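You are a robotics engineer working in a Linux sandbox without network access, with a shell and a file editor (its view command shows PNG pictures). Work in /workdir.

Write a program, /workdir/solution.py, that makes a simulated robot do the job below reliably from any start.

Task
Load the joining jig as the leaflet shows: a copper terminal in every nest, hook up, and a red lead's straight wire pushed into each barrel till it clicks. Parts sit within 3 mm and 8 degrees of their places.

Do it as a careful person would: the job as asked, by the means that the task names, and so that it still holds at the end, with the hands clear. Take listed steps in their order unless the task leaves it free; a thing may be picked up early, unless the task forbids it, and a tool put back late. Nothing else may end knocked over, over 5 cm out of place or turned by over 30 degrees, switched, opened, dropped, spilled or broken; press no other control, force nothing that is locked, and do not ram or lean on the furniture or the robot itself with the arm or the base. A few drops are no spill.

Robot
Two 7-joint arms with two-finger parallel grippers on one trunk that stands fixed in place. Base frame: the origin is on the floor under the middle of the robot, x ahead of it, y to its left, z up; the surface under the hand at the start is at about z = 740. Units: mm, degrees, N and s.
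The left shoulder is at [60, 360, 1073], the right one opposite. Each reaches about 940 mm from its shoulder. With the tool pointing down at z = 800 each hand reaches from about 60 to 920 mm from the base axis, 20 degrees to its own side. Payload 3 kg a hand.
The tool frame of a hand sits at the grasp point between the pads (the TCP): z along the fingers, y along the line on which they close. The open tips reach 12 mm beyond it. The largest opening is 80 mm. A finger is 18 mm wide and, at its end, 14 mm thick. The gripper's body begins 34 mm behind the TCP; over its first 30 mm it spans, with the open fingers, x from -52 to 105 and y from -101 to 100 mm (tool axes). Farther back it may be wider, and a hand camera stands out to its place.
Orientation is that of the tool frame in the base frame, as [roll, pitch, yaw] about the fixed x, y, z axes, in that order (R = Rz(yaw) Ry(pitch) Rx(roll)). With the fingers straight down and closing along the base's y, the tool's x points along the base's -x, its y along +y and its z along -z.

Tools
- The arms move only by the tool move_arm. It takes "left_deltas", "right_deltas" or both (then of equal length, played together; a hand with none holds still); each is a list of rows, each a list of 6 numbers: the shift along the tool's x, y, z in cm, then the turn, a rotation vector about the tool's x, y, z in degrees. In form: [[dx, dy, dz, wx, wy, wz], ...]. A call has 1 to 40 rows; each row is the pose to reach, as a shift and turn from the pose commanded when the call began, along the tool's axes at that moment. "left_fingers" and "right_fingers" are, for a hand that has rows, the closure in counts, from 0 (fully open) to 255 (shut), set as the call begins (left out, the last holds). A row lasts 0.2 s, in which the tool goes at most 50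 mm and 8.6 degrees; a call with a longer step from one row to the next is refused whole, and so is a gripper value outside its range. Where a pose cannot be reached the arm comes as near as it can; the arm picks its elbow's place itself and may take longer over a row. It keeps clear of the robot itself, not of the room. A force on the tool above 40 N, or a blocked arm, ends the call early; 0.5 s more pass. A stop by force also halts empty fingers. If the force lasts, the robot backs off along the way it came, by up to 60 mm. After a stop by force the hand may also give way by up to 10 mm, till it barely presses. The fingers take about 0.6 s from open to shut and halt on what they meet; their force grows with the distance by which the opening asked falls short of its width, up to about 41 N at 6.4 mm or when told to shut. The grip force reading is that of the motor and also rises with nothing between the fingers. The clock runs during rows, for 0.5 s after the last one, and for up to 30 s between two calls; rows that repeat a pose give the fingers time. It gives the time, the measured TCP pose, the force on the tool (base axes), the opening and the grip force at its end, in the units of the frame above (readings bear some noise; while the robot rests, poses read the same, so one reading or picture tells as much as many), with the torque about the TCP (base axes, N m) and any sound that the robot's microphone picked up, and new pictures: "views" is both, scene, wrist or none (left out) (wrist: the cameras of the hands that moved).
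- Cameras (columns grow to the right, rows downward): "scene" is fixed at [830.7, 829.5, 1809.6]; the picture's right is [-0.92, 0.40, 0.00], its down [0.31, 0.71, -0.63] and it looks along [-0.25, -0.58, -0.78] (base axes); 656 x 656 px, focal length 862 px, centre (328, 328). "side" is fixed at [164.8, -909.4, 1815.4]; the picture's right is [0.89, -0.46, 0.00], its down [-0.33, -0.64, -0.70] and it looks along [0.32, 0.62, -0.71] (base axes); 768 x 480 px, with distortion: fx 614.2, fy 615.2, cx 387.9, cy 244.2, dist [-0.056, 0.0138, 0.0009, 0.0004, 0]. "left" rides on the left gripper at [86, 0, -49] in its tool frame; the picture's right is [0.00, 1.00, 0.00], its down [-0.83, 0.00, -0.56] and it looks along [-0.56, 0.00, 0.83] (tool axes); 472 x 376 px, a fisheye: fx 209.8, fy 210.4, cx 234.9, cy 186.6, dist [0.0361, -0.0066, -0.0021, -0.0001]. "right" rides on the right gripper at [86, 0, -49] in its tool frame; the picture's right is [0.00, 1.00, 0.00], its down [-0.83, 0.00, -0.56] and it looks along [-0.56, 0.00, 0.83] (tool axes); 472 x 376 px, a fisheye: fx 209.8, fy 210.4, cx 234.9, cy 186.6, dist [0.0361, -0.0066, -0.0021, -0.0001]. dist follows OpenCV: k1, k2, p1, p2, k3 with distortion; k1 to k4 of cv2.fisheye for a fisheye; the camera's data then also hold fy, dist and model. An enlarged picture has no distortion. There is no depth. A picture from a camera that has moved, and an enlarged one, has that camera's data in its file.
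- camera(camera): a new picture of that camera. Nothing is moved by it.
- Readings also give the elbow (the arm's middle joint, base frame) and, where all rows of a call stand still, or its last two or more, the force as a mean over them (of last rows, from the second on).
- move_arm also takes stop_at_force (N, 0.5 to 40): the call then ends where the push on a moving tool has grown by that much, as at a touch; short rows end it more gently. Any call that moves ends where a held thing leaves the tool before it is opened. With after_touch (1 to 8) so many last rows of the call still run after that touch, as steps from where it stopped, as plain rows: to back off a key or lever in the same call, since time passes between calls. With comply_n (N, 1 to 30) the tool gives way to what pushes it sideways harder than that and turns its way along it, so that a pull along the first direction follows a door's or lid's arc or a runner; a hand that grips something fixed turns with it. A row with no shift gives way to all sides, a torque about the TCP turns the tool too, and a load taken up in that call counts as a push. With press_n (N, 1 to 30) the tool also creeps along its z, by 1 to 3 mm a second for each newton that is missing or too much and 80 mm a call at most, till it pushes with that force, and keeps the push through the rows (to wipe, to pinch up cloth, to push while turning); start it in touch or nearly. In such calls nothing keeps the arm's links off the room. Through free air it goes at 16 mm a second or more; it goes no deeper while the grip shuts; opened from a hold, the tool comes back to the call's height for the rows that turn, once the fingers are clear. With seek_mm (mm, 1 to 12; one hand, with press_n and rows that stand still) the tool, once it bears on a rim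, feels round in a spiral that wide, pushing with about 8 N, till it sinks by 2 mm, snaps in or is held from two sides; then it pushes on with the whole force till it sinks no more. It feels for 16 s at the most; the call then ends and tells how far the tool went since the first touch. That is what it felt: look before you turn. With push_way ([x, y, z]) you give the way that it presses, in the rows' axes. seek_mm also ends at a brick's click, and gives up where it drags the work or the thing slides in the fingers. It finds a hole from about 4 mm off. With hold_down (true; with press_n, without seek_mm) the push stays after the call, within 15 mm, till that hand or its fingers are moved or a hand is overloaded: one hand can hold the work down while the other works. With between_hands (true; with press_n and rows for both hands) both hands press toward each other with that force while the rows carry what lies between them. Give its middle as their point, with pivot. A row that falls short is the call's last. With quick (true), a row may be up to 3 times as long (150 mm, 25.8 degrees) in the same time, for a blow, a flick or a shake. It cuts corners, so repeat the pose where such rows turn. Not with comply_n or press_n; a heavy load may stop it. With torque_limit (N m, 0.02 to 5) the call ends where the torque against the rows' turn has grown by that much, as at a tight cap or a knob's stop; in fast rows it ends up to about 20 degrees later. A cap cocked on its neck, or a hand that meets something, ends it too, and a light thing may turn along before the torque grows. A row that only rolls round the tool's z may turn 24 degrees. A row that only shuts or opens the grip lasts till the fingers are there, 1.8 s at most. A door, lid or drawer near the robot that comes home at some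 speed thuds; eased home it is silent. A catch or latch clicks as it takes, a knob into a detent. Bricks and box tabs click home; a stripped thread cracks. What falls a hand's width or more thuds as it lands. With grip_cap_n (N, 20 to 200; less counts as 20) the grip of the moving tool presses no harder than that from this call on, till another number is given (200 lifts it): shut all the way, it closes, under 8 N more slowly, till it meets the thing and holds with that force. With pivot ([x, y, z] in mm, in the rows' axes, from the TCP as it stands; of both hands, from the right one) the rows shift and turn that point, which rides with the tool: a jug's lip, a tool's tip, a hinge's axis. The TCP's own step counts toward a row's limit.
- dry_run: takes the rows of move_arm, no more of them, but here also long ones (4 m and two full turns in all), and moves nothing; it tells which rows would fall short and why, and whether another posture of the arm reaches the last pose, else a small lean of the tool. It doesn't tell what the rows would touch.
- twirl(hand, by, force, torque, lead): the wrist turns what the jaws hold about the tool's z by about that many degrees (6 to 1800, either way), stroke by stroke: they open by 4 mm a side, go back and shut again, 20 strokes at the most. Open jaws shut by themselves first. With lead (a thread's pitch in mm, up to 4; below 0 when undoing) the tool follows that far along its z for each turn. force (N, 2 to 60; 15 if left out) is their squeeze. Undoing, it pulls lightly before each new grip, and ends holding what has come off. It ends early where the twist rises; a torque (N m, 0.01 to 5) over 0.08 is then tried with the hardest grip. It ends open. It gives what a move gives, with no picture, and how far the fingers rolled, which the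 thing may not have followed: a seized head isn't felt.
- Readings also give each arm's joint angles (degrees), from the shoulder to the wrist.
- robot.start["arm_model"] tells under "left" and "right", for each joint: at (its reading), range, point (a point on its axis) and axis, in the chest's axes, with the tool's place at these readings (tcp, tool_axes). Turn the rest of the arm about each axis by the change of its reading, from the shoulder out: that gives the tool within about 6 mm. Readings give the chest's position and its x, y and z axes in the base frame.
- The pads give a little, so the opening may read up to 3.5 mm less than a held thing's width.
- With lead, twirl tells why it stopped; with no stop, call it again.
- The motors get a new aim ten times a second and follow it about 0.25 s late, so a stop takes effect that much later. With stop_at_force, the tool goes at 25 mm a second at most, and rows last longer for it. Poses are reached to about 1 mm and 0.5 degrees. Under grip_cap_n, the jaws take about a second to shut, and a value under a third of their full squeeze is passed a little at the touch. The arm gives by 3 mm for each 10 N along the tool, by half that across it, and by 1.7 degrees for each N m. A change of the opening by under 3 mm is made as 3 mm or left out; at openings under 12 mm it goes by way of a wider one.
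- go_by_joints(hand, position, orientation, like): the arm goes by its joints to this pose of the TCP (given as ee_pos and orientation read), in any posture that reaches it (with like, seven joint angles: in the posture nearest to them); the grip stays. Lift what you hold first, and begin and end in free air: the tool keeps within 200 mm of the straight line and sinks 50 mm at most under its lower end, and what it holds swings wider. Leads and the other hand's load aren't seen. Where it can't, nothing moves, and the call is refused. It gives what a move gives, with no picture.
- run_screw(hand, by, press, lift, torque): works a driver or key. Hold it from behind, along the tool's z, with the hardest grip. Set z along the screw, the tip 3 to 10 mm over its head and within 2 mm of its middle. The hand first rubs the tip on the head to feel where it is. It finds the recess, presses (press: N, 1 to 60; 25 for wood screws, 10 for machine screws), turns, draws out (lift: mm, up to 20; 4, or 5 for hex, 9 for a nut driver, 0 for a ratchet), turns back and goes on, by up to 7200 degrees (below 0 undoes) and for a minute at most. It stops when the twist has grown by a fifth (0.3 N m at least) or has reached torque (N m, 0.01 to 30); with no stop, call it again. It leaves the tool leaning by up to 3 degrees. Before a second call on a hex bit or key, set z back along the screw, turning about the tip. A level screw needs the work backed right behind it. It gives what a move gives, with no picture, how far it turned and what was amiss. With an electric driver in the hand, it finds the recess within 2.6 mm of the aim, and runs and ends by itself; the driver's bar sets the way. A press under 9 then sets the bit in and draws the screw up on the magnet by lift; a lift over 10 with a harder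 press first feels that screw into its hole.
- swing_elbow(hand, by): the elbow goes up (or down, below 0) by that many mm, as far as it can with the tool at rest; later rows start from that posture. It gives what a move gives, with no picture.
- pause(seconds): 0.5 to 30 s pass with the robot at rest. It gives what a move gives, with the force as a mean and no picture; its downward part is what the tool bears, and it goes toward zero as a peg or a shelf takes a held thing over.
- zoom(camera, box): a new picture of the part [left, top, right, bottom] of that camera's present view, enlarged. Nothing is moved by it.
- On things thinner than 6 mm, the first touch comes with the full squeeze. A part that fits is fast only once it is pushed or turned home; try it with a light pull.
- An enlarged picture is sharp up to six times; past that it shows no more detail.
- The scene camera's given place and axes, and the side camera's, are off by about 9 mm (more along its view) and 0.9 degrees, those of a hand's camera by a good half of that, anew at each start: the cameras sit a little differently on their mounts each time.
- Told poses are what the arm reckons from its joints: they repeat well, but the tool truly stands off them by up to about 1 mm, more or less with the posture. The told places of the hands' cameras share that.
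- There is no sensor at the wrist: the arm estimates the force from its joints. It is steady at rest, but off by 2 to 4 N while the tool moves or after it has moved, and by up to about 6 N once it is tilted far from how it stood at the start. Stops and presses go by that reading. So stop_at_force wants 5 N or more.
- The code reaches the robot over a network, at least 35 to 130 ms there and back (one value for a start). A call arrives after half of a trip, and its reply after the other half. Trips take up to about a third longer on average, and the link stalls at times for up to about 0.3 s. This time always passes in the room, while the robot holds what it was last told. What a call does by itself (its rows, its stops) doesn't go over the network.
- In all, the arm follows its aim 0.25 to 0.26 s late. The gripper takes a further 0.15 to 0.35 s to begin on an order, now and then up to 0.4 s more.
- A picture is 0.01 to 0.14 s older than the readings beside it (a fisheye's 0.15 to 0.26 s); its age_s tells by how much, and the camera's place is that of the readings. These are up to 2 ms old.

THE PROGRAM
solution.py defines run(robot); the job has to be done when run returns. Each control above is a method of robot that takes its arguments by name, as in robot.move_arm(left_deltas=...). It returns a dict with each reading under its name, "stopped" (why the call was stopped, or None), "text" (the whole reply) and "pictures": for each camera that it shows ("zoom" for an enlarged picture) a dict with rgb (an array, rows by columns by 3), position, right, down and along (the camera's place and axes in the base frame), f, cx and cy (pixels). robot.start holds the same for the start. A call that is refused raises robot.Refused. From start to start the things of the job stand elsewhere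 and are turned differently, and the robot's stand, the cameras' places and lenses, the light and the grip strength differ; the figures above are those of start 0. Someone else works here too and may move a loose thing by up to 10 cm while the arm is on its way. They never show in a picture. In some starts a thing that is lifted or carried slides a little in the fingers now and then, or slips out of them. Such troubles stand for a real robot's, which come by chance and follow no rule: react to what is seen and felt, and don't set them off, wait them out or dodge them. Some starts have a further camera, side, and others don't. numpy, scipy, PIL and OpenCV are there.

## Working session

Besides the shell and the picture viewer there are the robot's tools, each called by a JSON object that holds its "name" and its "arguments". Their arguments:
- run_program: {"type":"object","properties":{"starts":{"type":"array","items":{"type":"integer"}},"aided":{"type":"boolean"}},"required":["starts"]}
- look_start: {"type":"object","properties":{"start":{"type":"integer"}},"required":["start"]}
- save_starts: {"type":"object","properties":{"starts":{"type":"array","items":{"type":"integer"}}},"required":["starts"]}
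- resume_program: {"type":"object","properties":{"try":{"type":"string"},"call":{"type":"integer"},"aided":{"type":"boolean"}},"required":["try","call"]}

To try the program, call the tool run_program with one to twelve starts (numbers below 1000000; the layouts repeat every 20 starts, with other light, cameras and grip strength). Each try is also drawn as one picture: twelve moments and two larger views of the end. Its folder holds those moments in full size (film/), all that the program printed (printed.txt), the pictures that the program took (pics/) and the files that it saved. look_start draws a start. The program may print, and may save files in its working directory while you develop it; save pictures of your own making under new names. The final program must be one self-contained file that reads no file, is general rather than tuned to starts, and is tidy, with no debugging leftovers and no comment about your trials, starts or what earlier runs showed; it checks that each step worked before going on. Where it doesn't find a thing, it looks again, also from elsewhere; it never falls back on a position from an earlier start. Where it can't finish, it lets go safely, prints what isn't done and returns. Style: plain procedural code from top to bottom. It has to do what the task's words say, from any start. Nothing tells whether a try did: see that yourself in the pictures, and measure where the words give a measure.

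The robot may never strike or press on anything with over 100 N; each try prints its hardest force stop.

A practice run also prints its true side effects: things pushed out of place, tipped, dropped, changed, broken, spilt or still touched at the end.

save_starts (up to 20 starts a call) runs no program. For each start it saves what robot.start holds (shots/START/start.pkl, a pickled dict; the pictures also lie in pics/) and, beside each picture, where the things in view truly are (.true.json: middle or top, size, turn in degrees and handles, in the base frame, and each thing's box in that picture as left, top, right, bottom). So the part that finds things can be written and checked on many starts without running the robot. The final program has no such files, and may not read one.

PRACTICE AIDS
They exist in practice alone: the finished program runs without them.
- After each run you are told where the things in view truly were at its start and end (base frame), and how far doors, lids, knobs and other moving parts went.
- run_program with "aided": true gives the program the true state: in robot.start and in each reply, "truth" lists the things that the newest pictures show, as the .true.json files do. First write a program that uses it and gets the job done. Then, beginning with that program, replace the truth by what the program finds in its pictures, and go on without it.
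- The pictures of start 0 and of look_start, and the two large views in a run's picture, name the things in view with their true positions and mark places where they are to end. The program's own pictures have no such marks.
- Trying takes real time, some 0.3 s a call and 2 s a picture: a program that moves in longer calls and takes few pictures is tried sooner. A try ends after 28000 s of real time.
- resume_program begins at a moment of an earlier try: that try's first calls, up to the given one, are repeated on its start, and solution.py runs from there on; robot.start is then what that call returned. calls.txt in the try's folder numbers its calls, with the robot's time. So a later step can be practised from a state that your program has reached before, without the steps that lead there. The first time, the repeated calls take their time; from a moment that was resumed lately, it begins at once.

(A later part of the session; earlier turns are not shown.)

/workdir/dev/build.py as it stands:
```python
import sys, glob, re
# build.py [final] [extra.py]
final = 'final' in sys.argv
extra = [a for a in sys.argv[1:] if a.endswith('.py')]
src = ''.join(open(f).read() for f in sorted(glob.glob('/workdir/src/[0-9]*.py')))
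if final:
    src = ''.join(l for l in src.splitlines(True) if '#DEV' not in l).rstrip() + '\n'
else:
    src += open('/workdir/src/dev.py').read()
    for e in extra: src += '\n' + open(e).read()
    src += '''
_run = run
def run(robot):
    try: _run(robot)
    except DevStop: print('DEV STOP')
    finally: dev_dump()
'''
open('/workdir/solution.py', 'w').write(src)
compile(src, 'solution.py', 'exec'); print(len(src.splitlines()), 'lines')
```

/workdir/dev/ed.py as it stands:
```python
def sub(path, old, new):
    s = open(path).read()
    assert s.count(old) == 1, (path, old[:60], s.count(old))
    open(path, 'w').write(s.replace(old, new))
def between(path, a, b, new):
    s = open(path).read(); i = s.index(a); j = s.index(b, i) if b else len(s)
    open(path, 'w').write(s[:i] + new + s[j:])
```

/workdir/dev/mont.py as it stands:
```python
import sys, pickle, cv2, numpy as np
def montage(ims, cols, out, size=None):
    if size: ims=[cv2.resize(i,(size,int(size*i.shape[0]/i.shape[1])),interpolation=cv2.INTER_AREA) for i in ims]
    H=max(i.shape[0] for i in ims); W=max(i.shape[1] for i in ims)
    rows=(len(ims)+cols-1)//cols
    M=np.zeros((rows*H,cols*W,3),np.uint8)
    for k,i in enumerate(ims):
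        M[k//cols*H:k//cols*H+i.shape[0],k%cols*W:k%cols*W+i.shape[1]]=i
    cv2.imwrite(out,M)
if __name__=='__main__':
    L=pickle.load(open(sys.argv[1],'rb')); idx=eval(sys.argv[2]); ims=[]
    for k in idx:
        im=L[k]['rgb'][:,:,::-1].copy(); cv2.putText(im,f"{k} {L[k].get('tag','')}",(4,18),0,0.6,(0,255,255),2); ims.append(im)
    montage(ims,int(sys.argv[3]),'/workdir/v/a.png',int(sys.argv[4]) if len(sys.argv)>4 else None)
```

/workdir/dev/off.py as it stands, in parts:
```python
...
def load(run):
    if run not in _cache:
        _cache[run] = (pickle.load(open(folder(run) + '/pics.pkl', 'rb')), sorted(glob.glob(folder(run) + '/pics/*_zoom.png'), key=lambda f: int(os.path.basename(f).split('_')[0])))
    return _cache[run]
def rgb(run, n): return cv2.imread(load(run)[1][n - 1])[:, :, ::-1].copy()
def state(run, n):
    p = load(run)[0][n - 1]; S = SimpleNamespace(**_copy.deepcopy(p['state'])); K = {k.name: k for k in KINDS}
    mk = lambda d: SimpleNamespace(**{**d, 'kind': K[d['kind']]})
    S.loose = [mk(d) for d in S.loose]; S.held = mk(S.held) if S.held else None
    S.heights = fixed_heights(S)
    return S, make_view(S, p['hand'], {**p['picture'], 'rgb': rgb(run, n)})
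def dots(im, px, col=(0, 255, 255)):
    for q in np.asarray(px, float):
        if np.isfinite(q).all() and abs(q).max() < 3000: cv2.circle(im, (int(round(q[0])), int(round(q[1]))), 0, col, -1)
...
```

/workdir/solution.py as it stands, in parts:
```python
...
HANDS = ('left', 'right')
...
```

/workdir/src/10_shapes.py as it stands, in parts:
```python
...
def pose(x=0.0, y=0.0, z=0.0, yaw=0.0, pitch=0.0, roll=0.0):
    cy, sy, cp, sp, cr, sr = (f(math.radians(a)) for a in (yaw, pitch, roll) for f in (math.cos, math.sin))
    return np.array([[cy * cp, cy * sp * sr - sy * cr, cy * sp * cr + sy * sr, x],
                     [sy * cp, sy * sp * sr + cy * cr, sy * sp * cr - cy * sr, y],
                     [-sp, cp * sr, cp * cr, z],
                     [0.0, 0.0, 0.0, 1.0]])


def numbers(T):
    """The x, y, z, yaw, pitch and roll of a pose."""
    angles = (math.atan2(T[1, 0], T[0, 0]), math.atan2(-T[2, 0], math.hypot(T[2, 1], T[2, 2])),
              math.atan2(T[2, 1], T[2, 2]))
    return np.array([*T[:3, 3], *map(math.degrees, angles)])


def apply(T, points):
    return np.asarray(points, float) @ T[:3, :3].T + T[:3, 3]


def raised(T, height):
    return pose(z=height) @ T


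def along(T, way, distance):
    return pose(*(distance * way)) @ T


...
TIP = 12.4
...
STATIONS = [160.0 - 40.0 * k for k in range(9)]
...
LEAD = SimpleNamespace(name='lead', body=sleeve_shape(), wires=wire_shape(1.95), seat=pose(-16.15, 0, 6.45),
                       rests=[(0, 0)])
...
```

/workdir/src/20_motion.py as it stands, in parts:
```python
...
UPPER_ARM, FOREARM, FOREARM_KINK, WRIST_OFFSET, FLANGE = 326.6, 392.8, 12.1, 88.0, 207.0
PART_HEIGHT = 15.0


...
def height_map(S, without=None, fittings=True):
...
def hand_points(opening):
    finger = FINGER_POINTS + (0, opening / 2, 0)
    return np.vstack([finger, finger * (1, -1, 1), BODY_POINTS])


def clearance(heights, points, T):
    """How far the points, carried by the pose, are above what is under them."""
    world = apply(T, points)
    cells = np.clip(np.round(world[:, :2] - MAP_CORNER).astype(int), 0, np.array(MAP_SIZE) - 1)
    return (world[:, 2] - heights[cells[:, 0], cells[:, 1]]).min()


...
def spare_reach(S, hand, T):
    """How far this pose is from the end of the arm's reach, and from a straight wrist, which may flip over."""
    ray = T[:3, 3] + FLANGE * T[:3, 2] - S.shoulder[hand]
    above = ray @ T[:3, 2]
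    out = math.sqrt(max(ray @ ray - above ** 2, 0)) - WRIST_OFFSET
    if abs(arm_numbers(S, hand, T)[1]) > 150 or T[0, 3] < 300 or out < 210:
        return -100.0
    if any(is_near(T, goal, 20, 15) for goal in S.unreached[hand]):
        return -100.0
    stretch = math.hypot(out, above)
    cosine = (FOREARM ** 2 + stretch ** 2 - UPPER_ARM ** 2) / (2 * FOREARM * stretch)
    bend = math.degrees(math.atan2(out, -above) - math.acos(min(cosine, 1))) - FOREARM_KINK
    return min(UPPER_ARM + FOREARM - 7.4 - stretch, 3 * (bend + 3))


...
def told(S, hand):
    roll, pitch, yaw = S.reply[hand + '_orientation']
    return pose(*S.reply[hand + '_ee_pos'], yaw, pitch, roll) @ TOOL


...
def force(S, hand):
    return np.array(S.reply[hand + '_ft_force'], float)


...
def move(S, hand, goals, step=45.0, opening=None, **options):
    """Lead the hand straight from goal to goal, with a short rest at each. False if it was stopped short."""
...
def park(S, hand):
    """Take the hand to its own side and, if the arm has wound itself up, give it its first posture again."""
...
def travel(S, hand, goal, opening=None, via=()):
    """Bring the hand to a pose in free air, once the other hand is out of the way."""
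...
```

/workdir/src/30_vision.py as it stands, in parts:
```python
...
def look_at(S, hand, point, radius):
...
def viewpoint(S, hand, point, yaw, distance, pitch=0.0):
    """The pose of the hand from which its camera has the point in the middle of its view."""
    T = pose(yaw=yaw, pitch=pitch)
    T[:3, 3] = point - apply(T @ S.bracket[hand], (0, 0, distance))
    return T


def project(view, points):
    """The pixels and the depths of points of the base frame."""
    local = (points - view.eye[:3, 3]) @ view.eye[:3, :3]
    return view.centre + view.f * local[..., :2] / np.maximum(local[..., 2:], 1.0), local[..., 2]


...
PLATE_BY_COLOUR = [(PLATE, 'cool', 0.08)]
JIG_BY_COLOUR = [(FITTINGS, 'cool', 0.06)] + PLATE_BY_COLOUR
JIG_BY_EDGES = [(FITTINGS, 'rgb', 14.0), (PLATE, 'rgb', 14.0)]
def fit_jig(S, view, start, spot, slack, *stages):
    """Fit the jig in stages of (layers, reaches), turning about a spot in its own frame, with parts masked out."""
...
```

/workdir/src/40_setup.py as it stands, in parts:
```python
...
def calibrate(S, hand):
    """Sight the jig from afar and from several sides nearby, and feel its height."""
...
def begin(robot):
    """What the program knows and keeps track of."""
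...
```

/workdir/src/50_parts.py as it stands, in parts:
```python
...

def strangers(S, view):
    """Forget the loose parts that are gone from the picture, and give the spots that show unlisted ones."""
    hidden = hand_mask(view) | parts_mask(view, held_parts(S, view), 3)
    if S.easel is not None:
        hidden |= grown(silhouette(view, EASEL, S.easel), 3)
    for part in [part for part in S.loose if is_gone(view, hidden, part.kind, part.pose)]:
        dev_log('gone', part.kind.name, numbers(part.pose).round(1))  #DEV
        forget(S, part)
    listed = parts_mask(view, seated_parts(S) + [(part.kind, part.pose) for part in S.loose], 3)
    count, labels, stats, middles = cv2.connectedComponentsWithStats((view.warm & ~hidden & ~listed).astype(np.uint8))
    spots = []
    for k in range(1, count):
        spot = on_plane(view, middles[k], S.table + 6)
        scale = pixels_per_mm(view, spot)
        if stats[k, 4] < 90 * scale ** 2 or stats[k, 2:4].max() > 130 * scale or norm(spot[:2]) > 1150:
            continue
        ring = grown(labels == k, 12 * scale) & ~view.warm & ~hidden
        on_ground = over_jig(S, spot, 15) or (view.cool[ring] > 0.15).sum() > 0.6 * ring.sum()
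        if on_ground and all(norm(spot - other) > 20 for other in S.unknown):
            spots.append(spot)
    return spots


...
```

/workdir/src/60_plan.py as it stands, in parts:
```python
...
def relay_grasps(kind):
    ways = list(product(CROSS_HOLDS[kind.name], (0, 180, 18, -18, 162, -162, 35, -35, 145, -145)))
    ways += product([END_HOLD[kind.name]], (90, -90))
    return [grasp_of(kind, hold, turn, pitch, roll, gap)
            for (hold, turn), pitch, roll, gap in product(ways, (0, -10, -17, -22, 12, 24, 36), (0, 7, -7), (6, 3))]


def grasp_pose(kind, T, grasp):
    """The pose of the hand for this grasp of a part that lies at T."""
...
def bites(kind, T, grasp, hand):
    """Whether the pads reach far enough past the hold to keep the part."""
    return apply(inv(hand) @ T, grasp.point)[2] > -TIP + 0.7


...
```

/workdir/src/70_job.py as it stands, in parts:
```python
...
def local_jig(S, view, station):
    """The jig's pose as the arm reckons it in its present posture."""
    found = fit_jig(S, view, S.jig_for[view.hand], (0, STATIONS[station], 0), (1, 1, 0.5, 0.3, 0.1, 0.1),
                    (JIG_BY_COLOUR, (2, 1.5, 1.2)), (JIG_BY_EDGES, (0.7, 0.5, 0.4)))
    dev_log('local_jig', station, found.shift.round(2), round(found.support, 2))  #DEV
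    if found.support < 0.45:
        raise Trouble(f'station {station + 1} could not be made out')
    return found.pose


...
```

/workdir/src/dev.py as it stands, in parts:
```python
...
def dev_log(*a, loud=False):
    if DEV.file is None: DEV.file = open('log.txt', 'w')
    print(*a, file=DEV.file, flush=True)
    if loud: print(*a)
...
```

```bash
cd /workdir; grep "^local_jig" runs/01[45]*/log.txt | awk '{print $NF, $0}' | sort -n | head -12 | cut -c1-120; cat > /tmp/q.py <<'EOF'
import sys; sys.path.insert(0,'/workdir/dev')
from off import *
S,view=state('15_26',196)
st=0
for slack,stages in (((1, 1, 0.5, 0.3, 0.1, 0.1),[(JIG_BY_COLOUR, (2, 1.5, 1.2)), (JIG_BY_EDGES, (0.7, 0.5, 0.4))]),
   ((3, 3, 1.5, 0.5, 0.2, 0.2),[(JIG_BY_COLOUR, (4,3,2, 1.5, 1.2)), (JIG_BY_EDGES, (0.7, 0.5, 0.4))]),
   ((3, 3, 1.5, 0.5, 0.2, 0.2),[(PLATE_BY_COLOUR,(4,3)),(JIG_BY_COLOUR, (2, 1.5, 1.2)), (JIG_BY_EDGES, (0.7, 0.5, 0.4))])):
    f=fit_jig(S,view,S.jig_for[view.hand],(0,STATIONS[st],0),slack,*stages); print(f.shift.round(2),f.support)
print(numbers(S.jig_for['left']).round(2),numbers(S.jig_for['right']).round(2))
EOF
python3 /tmp/q.py; python3 dev/off.py 15_26 "[195,196]" 2 0 3
```

```text
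0.52 runs/015_start26/log.txt:local_jig 0 [-1.06 -0.09  0.96 -0.08 -0.06 -0.03] 0.52
0.66 runs/015_start26/log.txt:local_jig 5 [-0.16  0.64  0.57  0.06 -0.05 -0.02] 0.66
0.71 runs/015_start27/log.txt:local_jig 8 [ 0.5  -0.48 -0.44 -0.11 -0.01 -0.11] 0.71
0.76 runs/015_start27/log.txt:local_jig 8 [-0.19 -0.52 -0.53 -0.1  -0.02 -0.09] 0.76
0.79 runs/014_start21/log.txt:local_jig 6 [-0.55 -0.05 -0.36 -0.02 -0.04  0.01] 0.79
0.8 runs/014_start37/log.txt:local_jig 4 [-1.22 -0.56 -0.24 -0.02 -0.01  0.04] 0.8
0.81 runs/014_start23/log.txt:local_jig 1 [-1.6  -0.5  -0.13 -0.46  0.02  0.02] 0.81
0.85 runs/014_start24/log.txt:local_jig 0 [-0.68  0.15 -0.07 -0.04 -0.01  0.09] 0.85
0.86 runs/014_start37/log.txt:local_jig 0 [-2.06 -0.26  0.1   0.09 -0.09  0.03] 0.86
0.88 runs/014_start21/log.txt:local_jig 0 [0.59 0.59 0.09 0.15 0.02 0.06] 0.88
0.88 runs/014_start24/log.txt:local_jig 5 [-0.62 -0.24 -0.49 -0.15 -0.02  0.01] 0.88
0.88 runs/014_start37/log.txt:local_jig 5 [-0.72 -0.02  0.11 -0.05 -0.05  0.02] 0.88
[-1.06 -0.09  0.96 -0.08 -0.06 -0.03] 0.5219159
[-1.29  2.11  1.26  0.16  0.06  0.15] 0.9725974
[-1.29  2.1   1.27  0.16  0.06  0.15] 0.9726466
[677.16  30.2  749.47   0.06  -0.04   0.04] [677.88  30.03 749.57  -0.19  -0.06  -0.02]
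```

View /workdir/v/a.png

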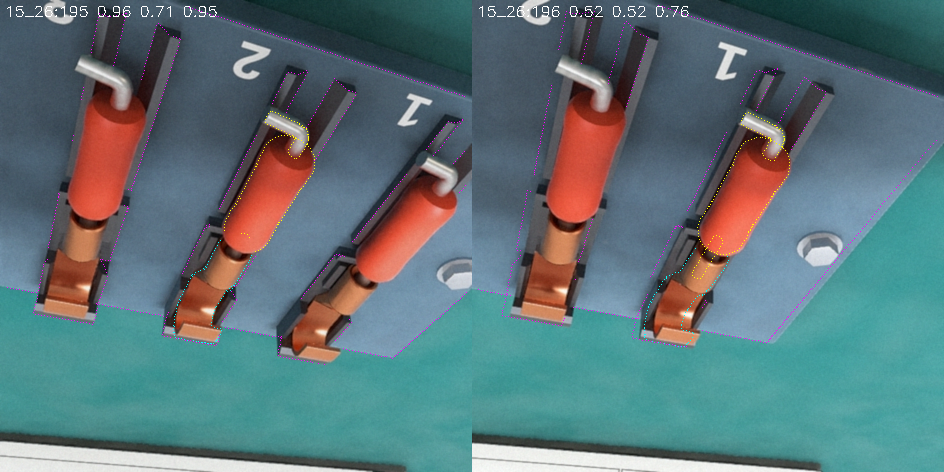

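```bash
cd /workdir; cat > /tmp/e4.py <<'EOF'
import sys; sys.path.insert(0,'/workdir/dev')
from ed import *
M='/workdir/src/20_motion.py'; J='/workdir/src/70_job.py'; P='/workdir/src/60_plan.py'; F='/workdir/src/50_parts.py'; U='/workdir/src/40_setup.py'
between(J,"    found = fit_jig(S, view, S.jig_for[view.hand], (0, STATIONS[station], 0), (1, 1","    dev_log('local_jig'",'''    fits = []
    for slack, reaches in (((1, 1, 0.5, 0.3, 0.1, 0.1), (2, 1.5, 1.2)), ((3, 3, 1, 0.5, 0.2, 0.2), (4, 3, 2, 1.5, 1.2))):
        if not fits or fits[0].support < 0.9:
            fits.append(fit_jig(S, view, S.jig_for[view.hand], (0, STATIONS[station], 0), slack,
                                (JIG_BY_COLOUR, reaches), (JIG_BY_EDGES, (0.7, 0.5, 0.4))))
    found = fits[-1] if fits[-1].support > fits[0].support + 0.04 else fits[0]
''')
sub(F,"or norm(spot[:2]) > 1150:","or not is_workable(spot):")
sub(F,'''def strangers(S, view):''','''def is_workable(spot):
    return spot[0] > NEAREST - 15 and norm(spot[:2]) < 1150


def strangers(S, view):''')
sub(M,"T[0, 3] < 300","T[0, 3] < NEAREST")
sub(M,"PART_HEIGHT = 15.0\n","NEAREST = 300.0\nPART_HEIGHT = 15.0\n")
EOF
python3 /tmp/e4.py; python3 dev/build.py
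```

```text
1662 lines
```

{"name": "run_program", "arguments": {"starts": [32,33,34,35,36,39,49,46]}}

```text
start 32: the program ran to its end; ended at 562 s after 412 calls; force stops 0; side effects: none; picture: runs/016_start32/film.png
truly, at the start (base frame, mm): large copper terminal middle [437.0, 128.0, 747.0], turned -118.0 degrees; large copper terminal middle [443.0, 252.0, 747.0], turned -85.0 degrees; large copper terminal middle [429.0, 193.0, 747.0], turned -57.0 degrees; large copper terminal middle [531.0, 188.0, 747.0], turned -98.0 degrees; large copper terminal middle [639.0, 174.0, 747.0], turned -131.0 degrees; large copper terminal middle [641.0, 231.0, 747.0], turned -79.0 degrees; large copper terminal middle [716.0, 175.0, 747.0], turned -80.0 degrees; large copper terminal middle [580.0, 225.0, 747.0], turned -75.0 degrees; large copper terminal middle [820.0, 237.0, 747.0], turned -108.0 degrees; thick red lead middle [431.0, -245.0, 746.0], turned -62.0 degrees; thick red lead middle [543.0, -318.0, 746.0], turned -84.0 degrees; thick red lead middle [469.0, -397.0, 746.0], turned -68.0 degrees; thick red lead middle [707.0, -245.0, 746.0], turned -112.0 degrees; thick red lead middle [563.0, -392.0, 746.0], turned -70.0 degrees; thick red lead middle [642.0, -438.0, 746.0], turned -66.0 degrees; thick red lead middle [808.0, -289.0, 746.0], turned -63.0 degrees
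truly, at the end (base frame, mm): large copper terminal middle [604.0, -150.0, 759.0], turned -90.0 degrees; large copper terminal middle [604.0, -70.0, 759.0], turned -90.0 degrees; large copper terminal middle [604.0, -110.0, 759.0], turned -90.0 degrees; large copper terminal middle [604.0, -30.0, 759.0], turned -90.0 degrees; large copper terminal middle [604.0, 10.0, 759.0], turned -90.0 degrees; large copper terminal middle [604.0, 50.0, 759.0], turned -90.0 degrees; large copper terminal middle [604.0, 90.0, 759.0], turned -90.0 degrees; large copper terminal middle [604.0, -190.0, 759.0], turned -90.0 degrees; large copper terminal middle [604.0, -230.0, 759.0], turned -90.0 degrees; thick red lead middle [565.0, -232.0, 757.0], turned -90.0 degrees; thick red lead middle [565.0, -192.0, 757.0], turned -90.0 degrees; thick red lead middle [565.0, -152.0, 757.0], turned -90.0 degrees; thick red lead middle [565.0, -112.0, 757.0], turned -90.0 degrees; thick red lead middle [565.0, -72.0, 757.0], turned -90.0 degrees; thick red lead middle [565.0, 8.0, 757.0], turned -90.0 degrees; thick red lead middle [565.0, 48.0, 757.0], turned -90.0 degrees
Every terminal is seated.
Every lead is seated.
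real time 437 cpu 29 calls 412 pictures 105 clock 562.3

start 33: the program ran to its end; ended at 532 s after 395 calls; force stops 0; side effects: none; picture: runs/016_start33/film.png
truly, at the start (base frame, mm): large copper terminal middle [545.0, 287.0, 747.0], turned -112.0 degrees; large copper terminal middle [573.0, 367.0, 747.0], turned -87.0 degrees; large copper terminal middle [599.0, 434.0, 747.0], turned -64.0 degrees; large copper terminal middle [613.0, 264.0, 747.0], turned -95.0 degrees; large copper terminal middle [660.0, 350.0, 747.0], turned -114.0 degrees; large copper terminal middle [591.0, 323.0, 747.0], turned -83.0 degrees; large copper terminal middle [784.0, 280.0, 747.0], turned -94.0 degrees; large copper terminal middle [675.0, 416.0, 747.0], turned -48.0 degrees; large copper terminal middle [744.0, 411.0, 747.0], turned -76.0 degrees; thick red lead middle [558.0, -204.0, 746.0], turned -84.0 degrees; thick red lead middle [562.0, -302.0, 746.0], turned -102.0 degrees; thick red lead middle [646.0, -388.0, 746.0], turned -55.0 degrees; thick red lead middle [811.0, -184.0, 746.0], turned -82.0 degrees; thick red lead middle [659.0, -260.0, 746.0], turned -118.0 degrees; thick red lead middle [670.0, -309.0, 746.0], turned -90.0 degrees; thick red lead middle [807.0, -229.0, 746.0], turned -97.0 degrees
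truly, at the end (base frame, mm): large copper terminal middle [654.0, -129.0, 759.0], turned -90.0 degrees; large copper terminal middle [654.0, -10.0, 759.0], turned -90.0 degrees; large copper terminal middle [654.0, 71.0, 759.0], turned -90.0 degrees; large copper terminal middle [654.0, -90.0, 759.0], turned -90.0 degrees; large copper terminal middle [654.0, 30.0, 759.0], turned -90.0 degrees; large copper terminal middle [654.0, -50.0, 759.0], turned -90.0 degrees; large copper terminal middle [654.0, 111.0, 759.0], turned -90.0 degrees; large copper terminal middle [654.0, 150.0, 759.0], turned -90.0 degrees; large copper terminal middle [654.0, 190.0, 759.0], turned -90.0 degrees; thick red lead middle [615.0, -92.0, 757.0], turned -90.0 degrees; thick red lead middle [615.0, -52.0, 757.0], turned -90.0 degrees; thick red lead middle [615.0, 189.0, 757.0], turned -90.0 degrees; thick red lead middle [615.0, 109.0, 757.0], turned -90.0 degrees; thick red lead middle [615.0, -12.0, 757.0], turned -90.0 degrees; thick red lead middle [615.0, 28.0, 757.0], turned -90.0 degrees; thick red lead middle [615.0, 148.0, 757.0], turned -90.0 degrees
Every terminal is seated.
Not done: no lead seated in stations [9].
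real time 425 cpu 31 calls 395 pictures 111 clock 532.0

start 34: the program ran to its end; ended at 510 s after 369 calls; force stops 0; side effects: none; picture: runs/016_start34/film.png
truly, at the start (base frame, mm): large copper terminal middle [472.0, 160.0, 747.0], turned -95.0 degrees; large copper terminal middle [513.0, 238.0, 747.0], turned -118.0 degrees; large copper terminal middle [500.0, 318.0, 747.0], turned -78.0 degrees; large copper terminal middle [624.0, 231.0, 747.0], turned -92.0 degrees; large copper terminal middle [596.0, 304.0, 747.0], turned -125.0 degrees; large copper terminal middle [547.0, 377.0, 747.0], turned -117.0 degrees; large copper terminal middle [729.0, 212.0, 747.0], turned -127.0 degrees; large copper terminal middle [793.0, 285.0, 747.0], turned -109.0 degrees; large copper terminal middle [708.0, 254.0, 747.0], turned -82.0 degrees; thick red lead middle [434.0, -203.0, 746.0], turned -85.0 degrees; thick red lead middle [529.0, -303.0, 746.0], turned -101.0 degrees; thick red lead middle [435.0, -358.0, 746.0], turned -60.0 degrees; thick red lead middle [705.0, -238.0, 746.0], turned -77.0 degrees; thick red lead middle [533.0, -379.0, 746.0], turned -87.0 degrees; thick red lead middle [634.0, -312.0, 746.0], turned -78.0 degrees; thick red lead middle [724.0, -281.0, 746.0], turned -83.0 degrees
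truly, at the end (base frame, mm): large copper terminal middle [604.0, -180.0, 759.0], turned -90.0 degrees; large copper terminal middle [604.0, -140.0, 759.0], turned -90.0 degrees; large copper terminal middle [604.0, -100.0, 759.0], turned -90.0 degrees; large copper terminal middle [604.0, -60.0, 759.0], turned -90.0 degrees; large copper terminal middle [604.0, -20.0, 759.0], turned -90.0 degrees; large copper terminal middle [604.0, 100.0, 759.0], turned -90.0 degrees; large copper terminal middle [604.0, 60.0, 759.0], turned -90.0 degrees; large copper terminal middle [604.0, 141.0, 759.0], turned -90.0 degrees; large copper terminal middle [604.0, 20.0, 759.0], turned -90.0 degrees; thick red lead middle [565.0, -182.0, 757.0], turned -90.0 degrees; thick red lead middle [565.0, -142.0, 757.0], turned -90.0 degrees; thick red lead middle [565.0, -102.0, 757.0], turned -90.0 degrees; thick red lead middle [565.0, -22.0, 757.0], turned -90.0 degrees; thick red lead middle [565.0, -61.0, 757.0], turned -90.0 degrees; thick red lead middle [565.0, 18.0, 757.0], turned -90.0 degrees; thick red lead middle [565.0, 58.0, 757.0], turned -90.0 degrees
Every terminal is seated.
Every lead is seated.
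real time 416 cpu 28 calls 369 pictures 96 clock 509.7

start 35: the program ran to its end; ended at 508 s after 377 calls; force stops 0; side effects: none; picture: runs/016_start35/film.png
truly, at the start (base frame, mm): large copper terminal middle [438.0, 124.0, 747.0], turned -87.0 degrees; large copper terminal middle [514.0, 212.0, 747.0], turned -139.0 degrees; large copper terminal middle [558.0, 344.0, 747.0], turned -92.0 degrees; large copper terminal middle [708.0, 127.0, 747.0], turned -91.0 degrees; large copper terminal middle [633.0, 174.0, 747.0], turned -91.0 degrees; large copper terminal middle [639.0, 275.0, 747.0], turned -102.0 degrees; large copper terminal middle [733.0, 197.0, 747.0], turned -69.0 degrees; large copper terminal middle [603.0, 238.0, 747.0], turned -73.0 degrees; large copper terminal middle [740.0, 313.0, 747.0], turned -80.0 degrees; thick red lead middle [463.0, -249.0, 746.0], turned -105.0 degrees; thick red lead middle [431.0, -336.0, 746.0], turned -77.0 degrees; thick red lead middle [477.0, -391.0, 746.0], turned -97.0 degrees; thick red lead middle [717.0, -239.0, 746.0], turned -97.0 degrees; thick red lead middle [565.0, -385.0, 746.0], turned -118.0 degrees; thick red lead middle [615.0, -334.0, 746.0], turned -98.0 degrees; thick red lead middle [717.0, -323.0, 746.0], turned -101.0 degrees
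truly, at the end (base frame, mm): large copper terminal middle [604.0, -230.0, 759.0], turned -90.0 degrees; large copper terminal middle [604.0, -190.0, 759.0], turned -90.0 degrees; large copper terminal middle [604.0, 10.0, 759.0], turned -90.0 degrees; large copper terminal middle [604.0, -70.0, 759.0], turned -90.0 degrees; large copper terminal middle [604.0, -150.0, 759.0], turned -90.0 degrees; large copper terminal middle [604.0, -30.0, 759.0], turned -90.0 degrees; large copper terminal middle [604.0, 51.0, 759.0], turned -90.0 degrees; large copper terminal middle [604.0, -110.0, 759.0], turned -90.0 degrees; large copper terminal middle [604.0, 91.0, 759.0], turned -90.0 degrees; thick red lead middle [565.0, -232.0, 757.0], turned -90.0 degrees; thick red lead middle [565.0, -192.0, 757.0], turned -90.0 degrees; thick red lead middle [565.0, -152.0, 757.0], turned -90.0 degrees; thick red lead middle [565.0, -71.0, 757.0], turned -90.0 degrees; thick red lead middle [565.0, -32.0, 756.0], turned -90.0 degrees; thick red lead middle [565.0, -111.0, 757.0], turned -90.0 degrees; thick red lead middle [565.0, 8.0, 757.0], turned -90.0 degrees
Every terminal is seated.
Every lead is seated.
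real time 406 cpu 28 calls 377 pictures 97 clock 508.2

start 36: the program ran to its end; ended at 532 s after 382 calls; force stops 0; side effects: none; picture: runs/016_start36/film.png
truly, at the start (base frame, mm): large copper terminal middle [510.0, 234.0, 747.0], turned -100.0 degrees; large copper terminal middle [589.0, 213.0, 747.0], turned -113.0 degrees; large copper terminal middle [595.0, 352.0, 747.0], turned -37.0 degrees; large copper terminal middle [686.0, 243.0, 747.0], turned -121.0 degrees; large copper terminal middle [689.0, 294.0, 747.0], turned -120.0 degrees; large copper terminal middle [556.0, 279.0, 747.0], turned -92.0 degrees; large copper terminal middle [824.0, 146.0, 747.0], turned -90.0 degrees; large copper terminal middle [823.0, 286.0, 747.0], turned -47.0 degrees; large copper terminal middle [627.0, 414.0, 747.0], turned -134.0 degrees; thick red lead middle [478.0, -271.0, 746.0], turned -87.0 degrees; thick red lead middle [600.0, -324.0, 746.0], turned -87.0 degrees; thick red lead middle [475.0, -415.0, 746.0], turned -80.0 degrees; thick red lead middle [682.0, -271.0, 746.0], turned -76.0 degrees; thick red lead middle [786.0, -241.0, 746.0], turned -84.0 degrees; thick red lead middle [621.0, -385.0, 746.0], turned -101.0 degrees; thick red lead middle [762.0, -199.0, 746.0], turned -92.0 degrees
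truly, at the end (base frame, mm): large copper terminal middle [654.0, -140.0, 759.0], turned -90.0 degrees; large copper terminal middle [654.0, -180.0, 759.0], turned -90.0 degrees; large copper terminal middle [654.0, 20.0, 759.0], turned -91.0 degrees; large copper terminal middle [654.0, -20.0, 759.0], turned -90.0 degrees; large copper terminal middle [654.0, 60.0, 759.0], turned -90.0 degrees; large copper terminal middle [654.0, -60.0, 759.0], turned -90.0 degrees; large copper terminal middle [654.0, -100.0, 759.0], turned -90.0 degrees; large copper terminal middle [654.0, 141.0, 759.0], turned -90.0 degrees; large copper terminal middle [654.0, 101.0, 759.0], turned -90.0 degrees; thick red lead middle [615.0, -182.0, 757.0], turned -90.0 degrees; thick red lead middle [615.0, -142.0, 756.0], turned -90.0 degrees; thick red lead middle [615.0, -102.0, 757.0], turned -90.0 degrees; thick red lead middle [615.0, -62.0, 757.0], turned -90.0 degrees; thick red lead middle [615.0, 58.0, 757.0], turned -90.0 degrees; thick red lead middle [615.0, 18.0, 757.0], turned -91.0 degrees; thick red lead middle [615.0, -22.0, 757.0], turned -90.0 degrees
Every terminal is seated.
Every lead is seated.
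real time 408 cpu 29 calls 382 pictures 100 clock 531.8

start 39: the program ran to its end; ended at 541 s after 386 calls; force stops 0; side effects: none; picture: runs/016_start39/film.png
truly, at the start (base frame, mm): large copper terminal middle [525.0, 206.0, 747.0], turned -82.0 degrees; large copper terminal middle [490.0, 132.0, 747.0], turned -115.0 degrees; large copper terminal middle [572.0, 271.0, 747.0], turned -71.0 degrees; large copper terminal middle [601.0, 172.0, 747.0], turned -50.0 degrees; large copper terminal middle [637.0, 236.0, 747.0], turned -107.0 degrees; large copper terminal middle [647.0, 331.0, 747.0], turned -85.0 degrees; large copper terminal middle [728.0, 184.0, 747.0], turned -97.0 degrees; large copper terminal middle [820.0, 245.0, 747.0], turned -76.0 degrees; large copper terminal middle [822.0, 294.0, 747.0], turned -111.0 degrees; thick red lead middle [483.0, -204.0, 746.0], turned -69.0 degrees; thick red lead middle [490.0, -331.0, 746.0], turned -65.0 degrees; thick red lead middle [511.0, -451.0, 746.0], turned -82.0 degrees; thick red lead middle [584.0, -320.0, 746.0], turned -111.0 degrees; thick red lead middle [597.0, -403.0, 746.0], turned -108.0 degrees; thick red lead middle [690.0, -419.0, 746.0], turned -76.0 degrees; thick red lead middle [866.0, -314.0, 746.0], turned -64.0 degrees
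truly, at the end (base frame, mm): large copper terminal middle [654.0, -190.0, 759.0], turned -90.0 degrees; large copper terminal middle [654.0, -230.0, 759.0], turned -90.0 degrees; large copper terminal middle [654.0, -110.0, 759.0], turned -90.0 degrees; large copper terminal middle [654.0, -150.0, 759.0], turned -90.0 degrees; large copper terminal middle [654.0, -70.0, 759.0], turned -90.0 degrees; large copper terminal middle [654.0, 10.0, 759.0], turned -90.0 degrees; large copper terminal middle [654.0, -30.0, 759.0], turned -90.0 degrees; large copper terminal middle [654.0, 50.0, 759.0], turned -90.0 degrees; large copper terminal middle [654.0, 90.0, 759.0], turned -90.0 degrees; thick red lead middle [615.0, -192.0, 757.0], turned -90.0 degrees; thick red lead middle [615.0, -152.0, 757.0], turned -90.0 degrees; thick red lead middle [615.0, -72.0, 757.0], turned -90.0 degrees; thick red lead middle [615.0, -112.0, 757.0], turned -90.0 degrees; thick red lead middle [615.0, -32.0, 757.0], turned -90.0 degrees; thick red lead middle [615.0, 48.0, 757.0], turned -90.0 degrees; thick red lead middle [615.0, -232.0, 757.0], turned -90.0 degrees
Every terminal is seated.
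Every lead is seated.
real time 425 cpu 28 calls 386 pictures 100 clock 540.6

start 49: the program ran to its end; ended at 485 s after 398 calls; force stops 0; side effects: none; picture: runs/016_start49/film.png
truly, at the start (base frame, mm): large copper terminal middle [445.0, 151.0, 747.0], turned -95.0 degrees; large copper terminal middle [480.0, 293.0, 747.0], turned -111.0 degrees; large copper terminal middle [523.0, 249.0, 747.0], turned -111.0 degrees; large copper terminal middle [707.0, 162.0, 747.0], turned -85.0 degrees; large copper terminal middle [594.0, 297.0, 747.0], turned -114.0 degrees; large copper terminal middle [588.0, 252.0, 747.0], turned -86.0 degrees; large copper terminal middle [730.0, 131.0, 747.0], turned -93.0 degrees; large copper terminal middle [746.0, 198.0, 747.0], turned -80.0 degrees; large copper terminal middle [785.0, 261.0, 747.0], turned -132.0 degrees; thick red lead middle [440.0, -292.0, 746.0], turned -82.0 degrees; thick red lead middle [437.0, -357.0, 746.0], turned -94.0 degrees; thick red lead middle [543.0, -308.0, 746.0], turned -81.0 degrees; thick red lead middle [690.0, -204.0, 746.0], turned -118.0 degrees; thick red lead middle [622.0, -341.0, 746.0], turned -110.0 degrees; thick red lead middle [553.0, -392.0, 746.0], turned -109.0 degrees; thick red lead middle [634.0, -274.0, 746.0], turned -47.0 degrees
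truly, at the end (base frame, mm): large copper terminal middle [604.0, -100.0, 759.0], turned -90.0 degrees; large copper terminal middle [604.0, -20.0, 759.0], turned -90.0 degrees; large copper terminal middle [604.0, -60.0, 759.0], turned -90.0 degrees; large copper terminal middle [604.0, -180.0, 759.0], turned -90.0 degrees; large copper terminal middle [604.0, 60.0, 759.0], turned -90.0 degrees; large copper terminal middle [604.0, 20.0, 759.0], turned -90.0 degrees; large copper terminal middle [604.0, -140.0, 759.0], turned -90.0 degrees; large copper terminal middle [604.0, 100.0, 759.0], turned -90.0 degrees; large copper terminal middle [604.0, 140.0, 759.0], turned -90.0 degrees; thick red lead middle [565.0, -142.0, 757.0], turned -90.0 degrees; thick red lead middle [565.0, -102.0, 757.0], turned -90.0 degrees; thick red lead middle [565.0, -62.0, 757.0], turned -90.0 degrees; thick red lead middle [565.0, -22.0, 757.0], turned -90.0 degrees; thick red lead middle [565.0, 58.0, 757.0], turned -90.0 degrees; thick red lead middle [565.0, 98.0, 757.0], turned -90.0 degrees; thick red lead middle [565.0, 18.0, 757.0], turned -90.0 degrees
Every terminal is seated.
Not done: no lead seated in stations [9].
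real time 393 cpu 31 calls 398 pictures 114 clock 484.7

start 46: the program ran to its end; ended at 554 s after 421 calls; force stops 0; side effects: none; picture: runs/016_start46/film.png
truly, at the start (base frame, mm): large copper terminal middle [543.0, 153.0, 747.0], turned -63.0 degrees; large copper terminal middle [572.0, 321.0, 747.0], turned -73.0 degrees; large copper terminal middle [561.0, 419.0, 747.0], turned -82.0 degrees; large copper terminal middle [803.0, 204.0, 747.0], turned -88.0 degrees; large copper terminal middle [693.0, 318.0, 747.0], turned -100.0 degrees; large copper terminal middle [682.0, 448.0, 747.0], turned -94.0 degrees; large copper terminal middle [778.0, 266.0, 747.0], turned -110.0 degrees; large copper terminal middle [785.0, 341.0, 747.0], turned -63.0 degrees; large copper terminal middle [749.0, 425.0, 747.0], turned -121.0 degrees; thick red lead middle [513.0, -163.0, 746.0], turned -115.0 degrees; thick red lead middle [605.0, -282.0, 746.0], turned -109.0 degrees; thick red lead middle [646.0, -374.0, 746.0], turned -97.0 degrees; thick red lead middle [656.0, -225.0, 746.0], turned -92.0 degrees; thick red lead middle [814.0, -176.0, 746.0], turned -106.0 degrees; thick red lead middle [735.0, -241.0, 746.0], turned -104.0 degrees; thick red lead middle [857.0, -230.0, 746.0], turned -74.0 degrees
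truly, at the end (base frame, mm): large copper terminal middle [704.0, -130.0, 759.0], turned -90.0 degrees; large copper terminal middle [704.0, -50.0, 759.0], turned -90.0 degrees; large copper terminal middle [704.0, -10.0, 759.0], turned -90.0 degrees; large copper terminal middle [704.0, 70.0, 759.0], turned -90.0 degrees; large copper terminal middle [704.0, 30.0, 759.0], turned -90.0 degrees; large copper terminal middle [704.0, -90.0, 759.0], turned -90.0 degrees; large copper terminal middle [704.0, 111.0, 759.0], turned -90.0 degrees; large copper terminal middle [704.0, 150.0, 759.0], turned -90.0 degrees; large copper terminal middle [704.0, 190.0, 759.0], turned -90.0 degrees; thick red lead middle [665.0, 188.0, 757.0], turned -90.0 degrees; thick red lead middle [665.0, -11.0, 757.0], turned -90.0 degrees; thick red lead middle [665.0, 109.0, 757.0], turned -90.0 degrees; thick red lead middle [665.0, -52.0, 757.0], turned -90.0 degrees; thick red lead middle [665.0, 68.0, 757.0], turned -90.0 degrees; thick red lead middle [665.0, 28.0, 757.0], turned -90.0 degrees; thick red lead middle [665.0, -92.0, 757.0], turned -90.0 degrees
Trouble: the part slipped out of the fingers.
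Trouble: the part slipped out of the fingers.
Every terminal is seated.
Every lead is seated.
real time 432 cpu 31 calls 421 pictures 108 clock 553.9
```

```bash
cd /workdir; cat > /tmp/q.py <<'EOF'
import sys; sys.path.insert(0,'/workdir/dev')
from off import *
for run in ('16_33','16_49'):
    n=len(load(run)[0])
    S,view=state(run,n)
    print(run,[(p.kind.name,numbers(p.pose).round(1),p.gauged,p.relays) for p in S.loose], 'easel',numbers(S.easel).round(1),'jig',numbers(S.jig).round(1), len(S.missed), S.unreached, S.lost, S.unknown)
    for p in S.loose:
        print('  in easel',numbers(inv(S.easel)@p.pose).round(1))
        h=height_map(S,p); res=[]
        for hand in HANDS:
          for g in relay_grasps(LEAD):
            T=grasp_pose(LEAD,p.pose,g)
            res.append((round(float(clearance(h,hand_points(g.opening),T)),1),round(min(spare_reach(S,hand,T),spare_reach(S,hand,raised(T,30)))),bool(bites(LEAD,p.pose,g,T)),hand,g.point,g.turn,g.pitch,g.roll,round(g.opening)))
        res=[r for r in res if r[1]>-30 and r[2]]
        res.sort(key=lambda r:-r[0]*0.3-min(r[1],4))
        for r in res[:8]: print('   ',r)
EOF
python3 /tmp/q.py; for s in 33 49; do grep -v "^  #" runs/016_start$s/log.txt | grep -E "^(PLAN|surveyed|gone|unknown|TROUBLE)" | tail -4 | cut -c1-140; done
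```

```text
16_33 [('lead', array([ 900.6, -168.8,  746.2,    2.4,   -0. ,    0. ]), True, 0)] easel [850.   86.  740.1  -3.    0.    0. ] jig [627.6  30.2 749.9  -0.1  -0.   -0. ] 0 {'left': [], 'right': []} 0 []
  in easel [  63.8 -251.8    6.1    5.4   -0.     0. ]
    (-63.4, 22, True, 'right', (-8, 0, 0), 180, 36, 0, 24)
    (-63.6, 22, True, 'right', (-8, 0, 0), 180, 36, 0, 18)
    (-53.0, -1, True, 'right', (-8, 0, 0), 18, -22, 0, 25)
    (-76.9, 14, True, 'right', (0, 0, 0), 180, 36, 0, 24)
    (-77.1, 14, True, 'right', (0, 0, 0), 180, 36, 0, 18)
    (-72.9, 2, True, 'right', (-8, 0, 0), 180, 24, 0, 24)
    (-73.2, 2, True, 'right', (-8, 0, 0), 180, 24, 0, 18)
    (-48.7, -6, True, 'right', (-8, 0, 0), 35, -22, 0, 40)
16_49 [('lead', array([ 815.9, -326.2,  746.5,    2.9,   -0.3,    0. ]), True, 0)] easel [800.  -64.  740.   -7.5   0.    0. ] jig [577.2 -19.4 750.1   0.2  -0.1  -0.1] 0 {'left': [], 'right': []} 0 []
  in easel [  50.  -257.9    6.5   10.4   -0.3    0. ]
    (-11.2, 52, True, 'right', (-8, 0, 0), 18, -22, 0, 31)
    (-11.2, 52, True, 'right', (-8, 0, 0), 18, -22, 0, 25)
    (-18.0, 74, True, 'right', (-8, 0, 0), 18, -17, 0, 31)
    (-18.0, 74, True, 'right', (-8, 0, 0), 18, -17, 0, 25)
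    (-19.3, 69, True, 'right', (-8, 0, 0), 35, -22, 0, 40)
    (-19.3, 69, True, 'right', (-8, 0, 0), 35, -22, 0, 34)
    (-24.3, 56, True, 'right', (0, 0, 0), 18, -22, 0, 31)
    (-24.3, 56, True, 'right', (0, 0, 0), 18, -22, 0, 25)
PLAN lead 4 right [ 666. -308.  746.    1.   -0.    0.] direct {'point': (0, 0, 0), 'turn': 0, 'pitch': 0, 'roll': 0, 'opening': 24.5}
PLAN lead 5 right [ 655. -257.  746.  -29.   -0.    0.] direct {'point': (0, 0, 0), 'turn': 0, 'pitch': 0, 'roll': 0, 'opening': 24.5}
PLAN lead 6 right [ 557. -300.  746.  -13.   -0.    0.] direct {'point': (0, 0, 0), 'turn': 0, 'pitch': 0, 'roll': 0, 'opening': 24.5}
PLAN lead 7 right [ 554. -203.  746.    5.   -0.    0.] direct {'point': (0, 0, 0), 'turn': 0, 'pitch': 0, 'roll': 0, 'opening': 24.5}
PLAN lead 4 right [ 687. -200.  747.  -29.   -0.    0.] direct {'point': (0, 0, 0), 'turn': 0, 'pitch': 0, 'roll': 0, 'opening': 24.5}
PLAN lead 5 right [ 538. -307.  747.    9.   -0.    0.] direct {'point': (0, 0, 0), 'turn': 0, 'pitch': 0, 'roll': 0, 'opening': 24.5}
PLAN lead 6 right [ 433. -355.  747.   -5.    0.    0.] direct {'point': (0, 0, 0), 'turn': 0, 'pitch': 0, 'roll': 0, 'opening': 24.5}
PLAN lead 7 right [ 436. -290.  747.    8.    0.    0.] direct {'point': (0, 0, 0), 'turn': 0, 'pitch': 0, 'roll': 0, 'opening': 24.5}
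```

```bash
cd /workdir; python3 - <<'EOF'
import json,glob
for f in glob.glob('/workdir/shots/13/pics/*true.json')[:1]:
    d=json.load(open(f)); print(f, type(d), str(d)[:300]); 
    print(set(x.get('name') for x in (d if isinstance(d,list) else d.get('things',[]))))
EOF
ls shots/13/pics; cat > dev/t5.py <<'EOF'
def run(robot):
    S = begin(robot)
    park(S, 'left')
    hand = 'right'
    calibrate(S, hand)
    print('easel', numbers(S.easel).round(1))
    spot = apply(S.easel, (45, -225, 20))
    for yaw, d, p in ((0, 260, -15), (50, 230, -15), (80, 230, -10)):
        T = viewpoint(S, hand, spot, yaw, d, p)
        print(yaw, spare_reach(S, hand, T), clearance(height_map(S), hand_points(80), T))
        if spare_reach(S, hand, T) > 0 and clearance(height_map(S), hand_points(80), T) > 5:
            travel(S, hand, T, opening=80); look_at(S, hand, spot, 110)
    # a light touch of the fingertips on the leaflet's face
    T = S.easel @ pose(-8, -170, 50, 0, -22)
    travel(S, hand, T @ pose(z=40), opening=1)
    move(S, hand, [T])
    for d in range(4, 44, 4):
        ok = move(S, hand, [along(T, S.easel[:3, 0], d)], step=2, stop_at_force=5)
        tip = apply(inv(S.easel) @ told(S, hand), (9, 0, -TIP))
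        print(d, ok, force(S, hand), 'tip depth', round(tip[0] - tip[2] * 154 / 260, 1))
        if not ok: break
    look_at(S, hand, apply(told(S, hand), (0, 0, -TIP)), 70)
    move(S, hand, [T])
    park(S, hand)
EOF
python3 dev/build.py dev/t5.py
```

```text
/workdir/shots/13/pics/000_side.true.json <class 'dict'> {'time_s': 0.0, 'things': [{'name': 'large copper terminal', 'centre': [545.0, 287.0, 747.0], 'size': [12.0, 14.0, 41.0], 'yaw': -112.0, 'tilt': 90, 'foot_top_z': [740.0, 754.0], 'box': [258, 220, 280, 229]}, {'name': 'large copper terminal', 'centre': [573.0, 367.0, 747.0], 'size': [12.0, 14.0, 41.
{'thick red lead', 'large copper terminal'}
000_left.json
000_left.png
000_left.true.json
000_right.json
000_right.png
000_right.true.json
000_scene.json
000_scene.png
000_scene.true.json
000_side.json
000_side.png
000_side.true.json
1687 lines
```

{"name": "run_program", "arguments": {"starts": [33]}}

```text
start 33: the program ran to its end; ended at 55 s after 37 calls; force stops 0; side effects: none; picture: runs/017_start33/film.png
truly, at the start (base frame, mm): large copper terminal middle [545.0, 287.0, 747.0], turned -112.0 degrees; large copper terminal middle [573.0, 367.0, 747.0], turned -87.0 degrees; large copper terminal middle [599.0, 434.0, 747.0], turned -64.0 degrees; large copper terminal middle [613.0, 264.0, 747.0], turned -95.0 degrees; large copper terminal middle [660.0, 350.0, 747.0], turned -114.0 degrees; large copper terminal middle [591.0, 323.0, 747.0], turned -83.0 degrees; large copper terminal middle [784.0, 280.0, 747.0], turned -94.0 degrees; large copper terminal middle [675.0, 416.0, 747.0], turned -48.0 degrees; large copper terminal middle [744.0, 411.0, 747.0], turned -76.0 degrees; thick red lead middle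 [558.0, -204.0, 746.0], turned -84.0 degrees; thick red lead middle [562.0, -302.0, 746.0], turned -102.0 degrees; thick red lead middle [646.0, -388.0, 746.0], turned -55.0 degrees; thick red lead middle [811.0, -184.0, 746.0], turned -82.0 degrees; thick red lead middle [659.0, -260.0, 746.0], turned -118.0 degrees; thick red lead middle [670.0, -309.0, 746.0], turned -90.0 degrees; thick red lead middle [807.0, -229.0, 746.0], turned -97.0 degrees
truly, at the end (base frame, mm): large copper terminal middle [545.0, 287.0, 747.0], turned -112.0 degrees; large copper terminal middle [573.0, 367.0, 747.0], turned -87.0 degrees; large copper terminal middle [599.0, 434.0, 747.0], turned -64.0 degrees; large copper terminal middle [613.0, 264.0, 747.0], turned -95.0 degrees; large copper terminal middle [660.0, 350.0, 747.0], turned -114.0 degrees; large copper terminal middle [591.0, 323.0, 747.0], turned -83.0 degrees; large copper terminal middle [784.0, 280.0, 747.0], turned -94.0 degrees; large copper terminal middle [675.0, 416.0, 747.0], turned -48.0 degrees; large copper terminal middle [744.0, 411.0, 747.0], turned -76.0 degrees; thick red lead middle [558.0, -204.0, 746.0], turned -84.0 degrees; thick red lead middle [562.0, -302.0, 746.0], turned -102.0 degrees; thick red lead middle [646.0, -388.0, 746.0], turned -55.0 degrees; thick red lead middle [811.0, -184.0, 746.0], turned -82.0 degrees; thick red lead middle [659.0, -260.0, 746.0], turned -118.0 degrees; thick red lead middle [670.0, -309.0, 746.0], turned -90.0 degrees; thick red lead middle [807.0, -229.0, 746.0], turned -97.0 degrees
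easel [848.   90.  739.6  -4.5   0.    0. ]
0 99.79723309730707 149.60341606858947
50 57.786926336824195 131.50120505622556
80 -6.626642071968945 138.358454835286
4 True [-0.1  0.1  1.4] tip depth -15.7
8 True [-0.1  0.5  1.7] tip depth -11.5
12 True [-0.6  0.   2.6] tip depth -8.2
16 True [-0.4  0.7  1.3] tip depth -3.7
20 True [-0.6  0.7  1.9] tip depth 0.5
24 True [-1.5  1.6  2.9] tip depth 3.6
28 False [-0.1  0.7  1. ] tip depth 5.9
real time 39 cpu 5 calls 37 pictures 9 clock 54.8
```

```bash
cd /workdir; tail -9 runs/017_start33/log.txt | sed -E 's/ +/ /g' | cut -c1-330; python3 - <<'EOF'
import sys; sys.path.insert(0,'/workdir/dev')
from off import *
ims=[]
for n in (7,8,9):
    S,view=state('17_33',n); im=rgb('17_33',n)[:,:,::-1].copy()
    for a in np.linspace(0,1,120): dots(im,project(view,apply(S.easel,[[a*154,-212,a*260],[0,-212+424*a,0]]))[0])
    ims.append(im)
montage(ims,3,'/workdir/v/a.png',None)
EOF
```

```text
 #30 t=44 r n=4 to [838.6 -79.8 789.6 -4.5 -22. 0. ] err [-0.1 -0.5 0.3 -0.1 0.1 -0. ] F [-0.6, 0.0, 2.6] w 0.0 23.0 J [26 66 -8 62 -6 32 33] {'stop_at_force': 5} 
 #31 t=46 r n=4 to [842.6 -80.1 789.6 -4.5 -22. 0. ] err [ 0.5 -0.4 0.2 -0.1 0.1 -0. ] F [-0.4, 0.7, 1.3] w 0.0 23.0 J [25 67 -8 60 -6 33 32] {'stop_at_force': 5} 
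 #32 t=47 r n=3 to [846.6 -80.4 789.6 -4.5 -22. 0. ] err [ 0.1 -0.1 -0.2 -0.1 0.1 -0. ] F [-0.6, 0.7, 1.9] w 0.0 23.2 J [25 68 -7 58 -6 34 32] {'stop_at_force': 5} 
 #33 t=48 r n=4 to [850.6 -80.7 789.6 -4.5 -22. 0. ] err [ 0.5 -0.3 1. -0.1 -0. 0.1] F [-1.5, 1.6, 2.9] w 0.0 23.5 J [25 69 -7 56 -6 35 32] {'stop_at_force': 5} 
 #34 t=50 r n=4 to [854.6 -81. 789.6 -4.5 -22. 0. ] err [-1. -0.3 1.6 -0.1 0.1 -0. ] F [-0.1, 0.7, 1.0] w 0.0 23.7 J [24 70 -7 55 -5 36 32] {'stop_at_force': 5} STOP stopped in row 4 (right hand): the force on the tool changed by as much as was asked; the commanded pose now lies on the row's line, as far along as the tool got
 #35 picture 9
 #36 t=51 r n=2 to [826.7 -78.8 789.6 -4.5 -22. 0. ] err [ 0.2 0.4 0.4 -0.1 -0. 0.1] F [0.8, 1.0, 1.4] w 0.0 23.6 J [26 64 -8 68 -6 30 34] 
 #37 t=55 r n=16 to [ 380. -480. 999.6 0. 0. 0. ] err [ 0. -0.5 -1.8 -0. -0.1 0. ] F [0.5, 2.2, 1.4] w 0.0 23.9 J [ -6 -33 -16 161 -11 51 -12] 
real time 39 cpu 5 calls 37 pictures 9 clock 54.8
```

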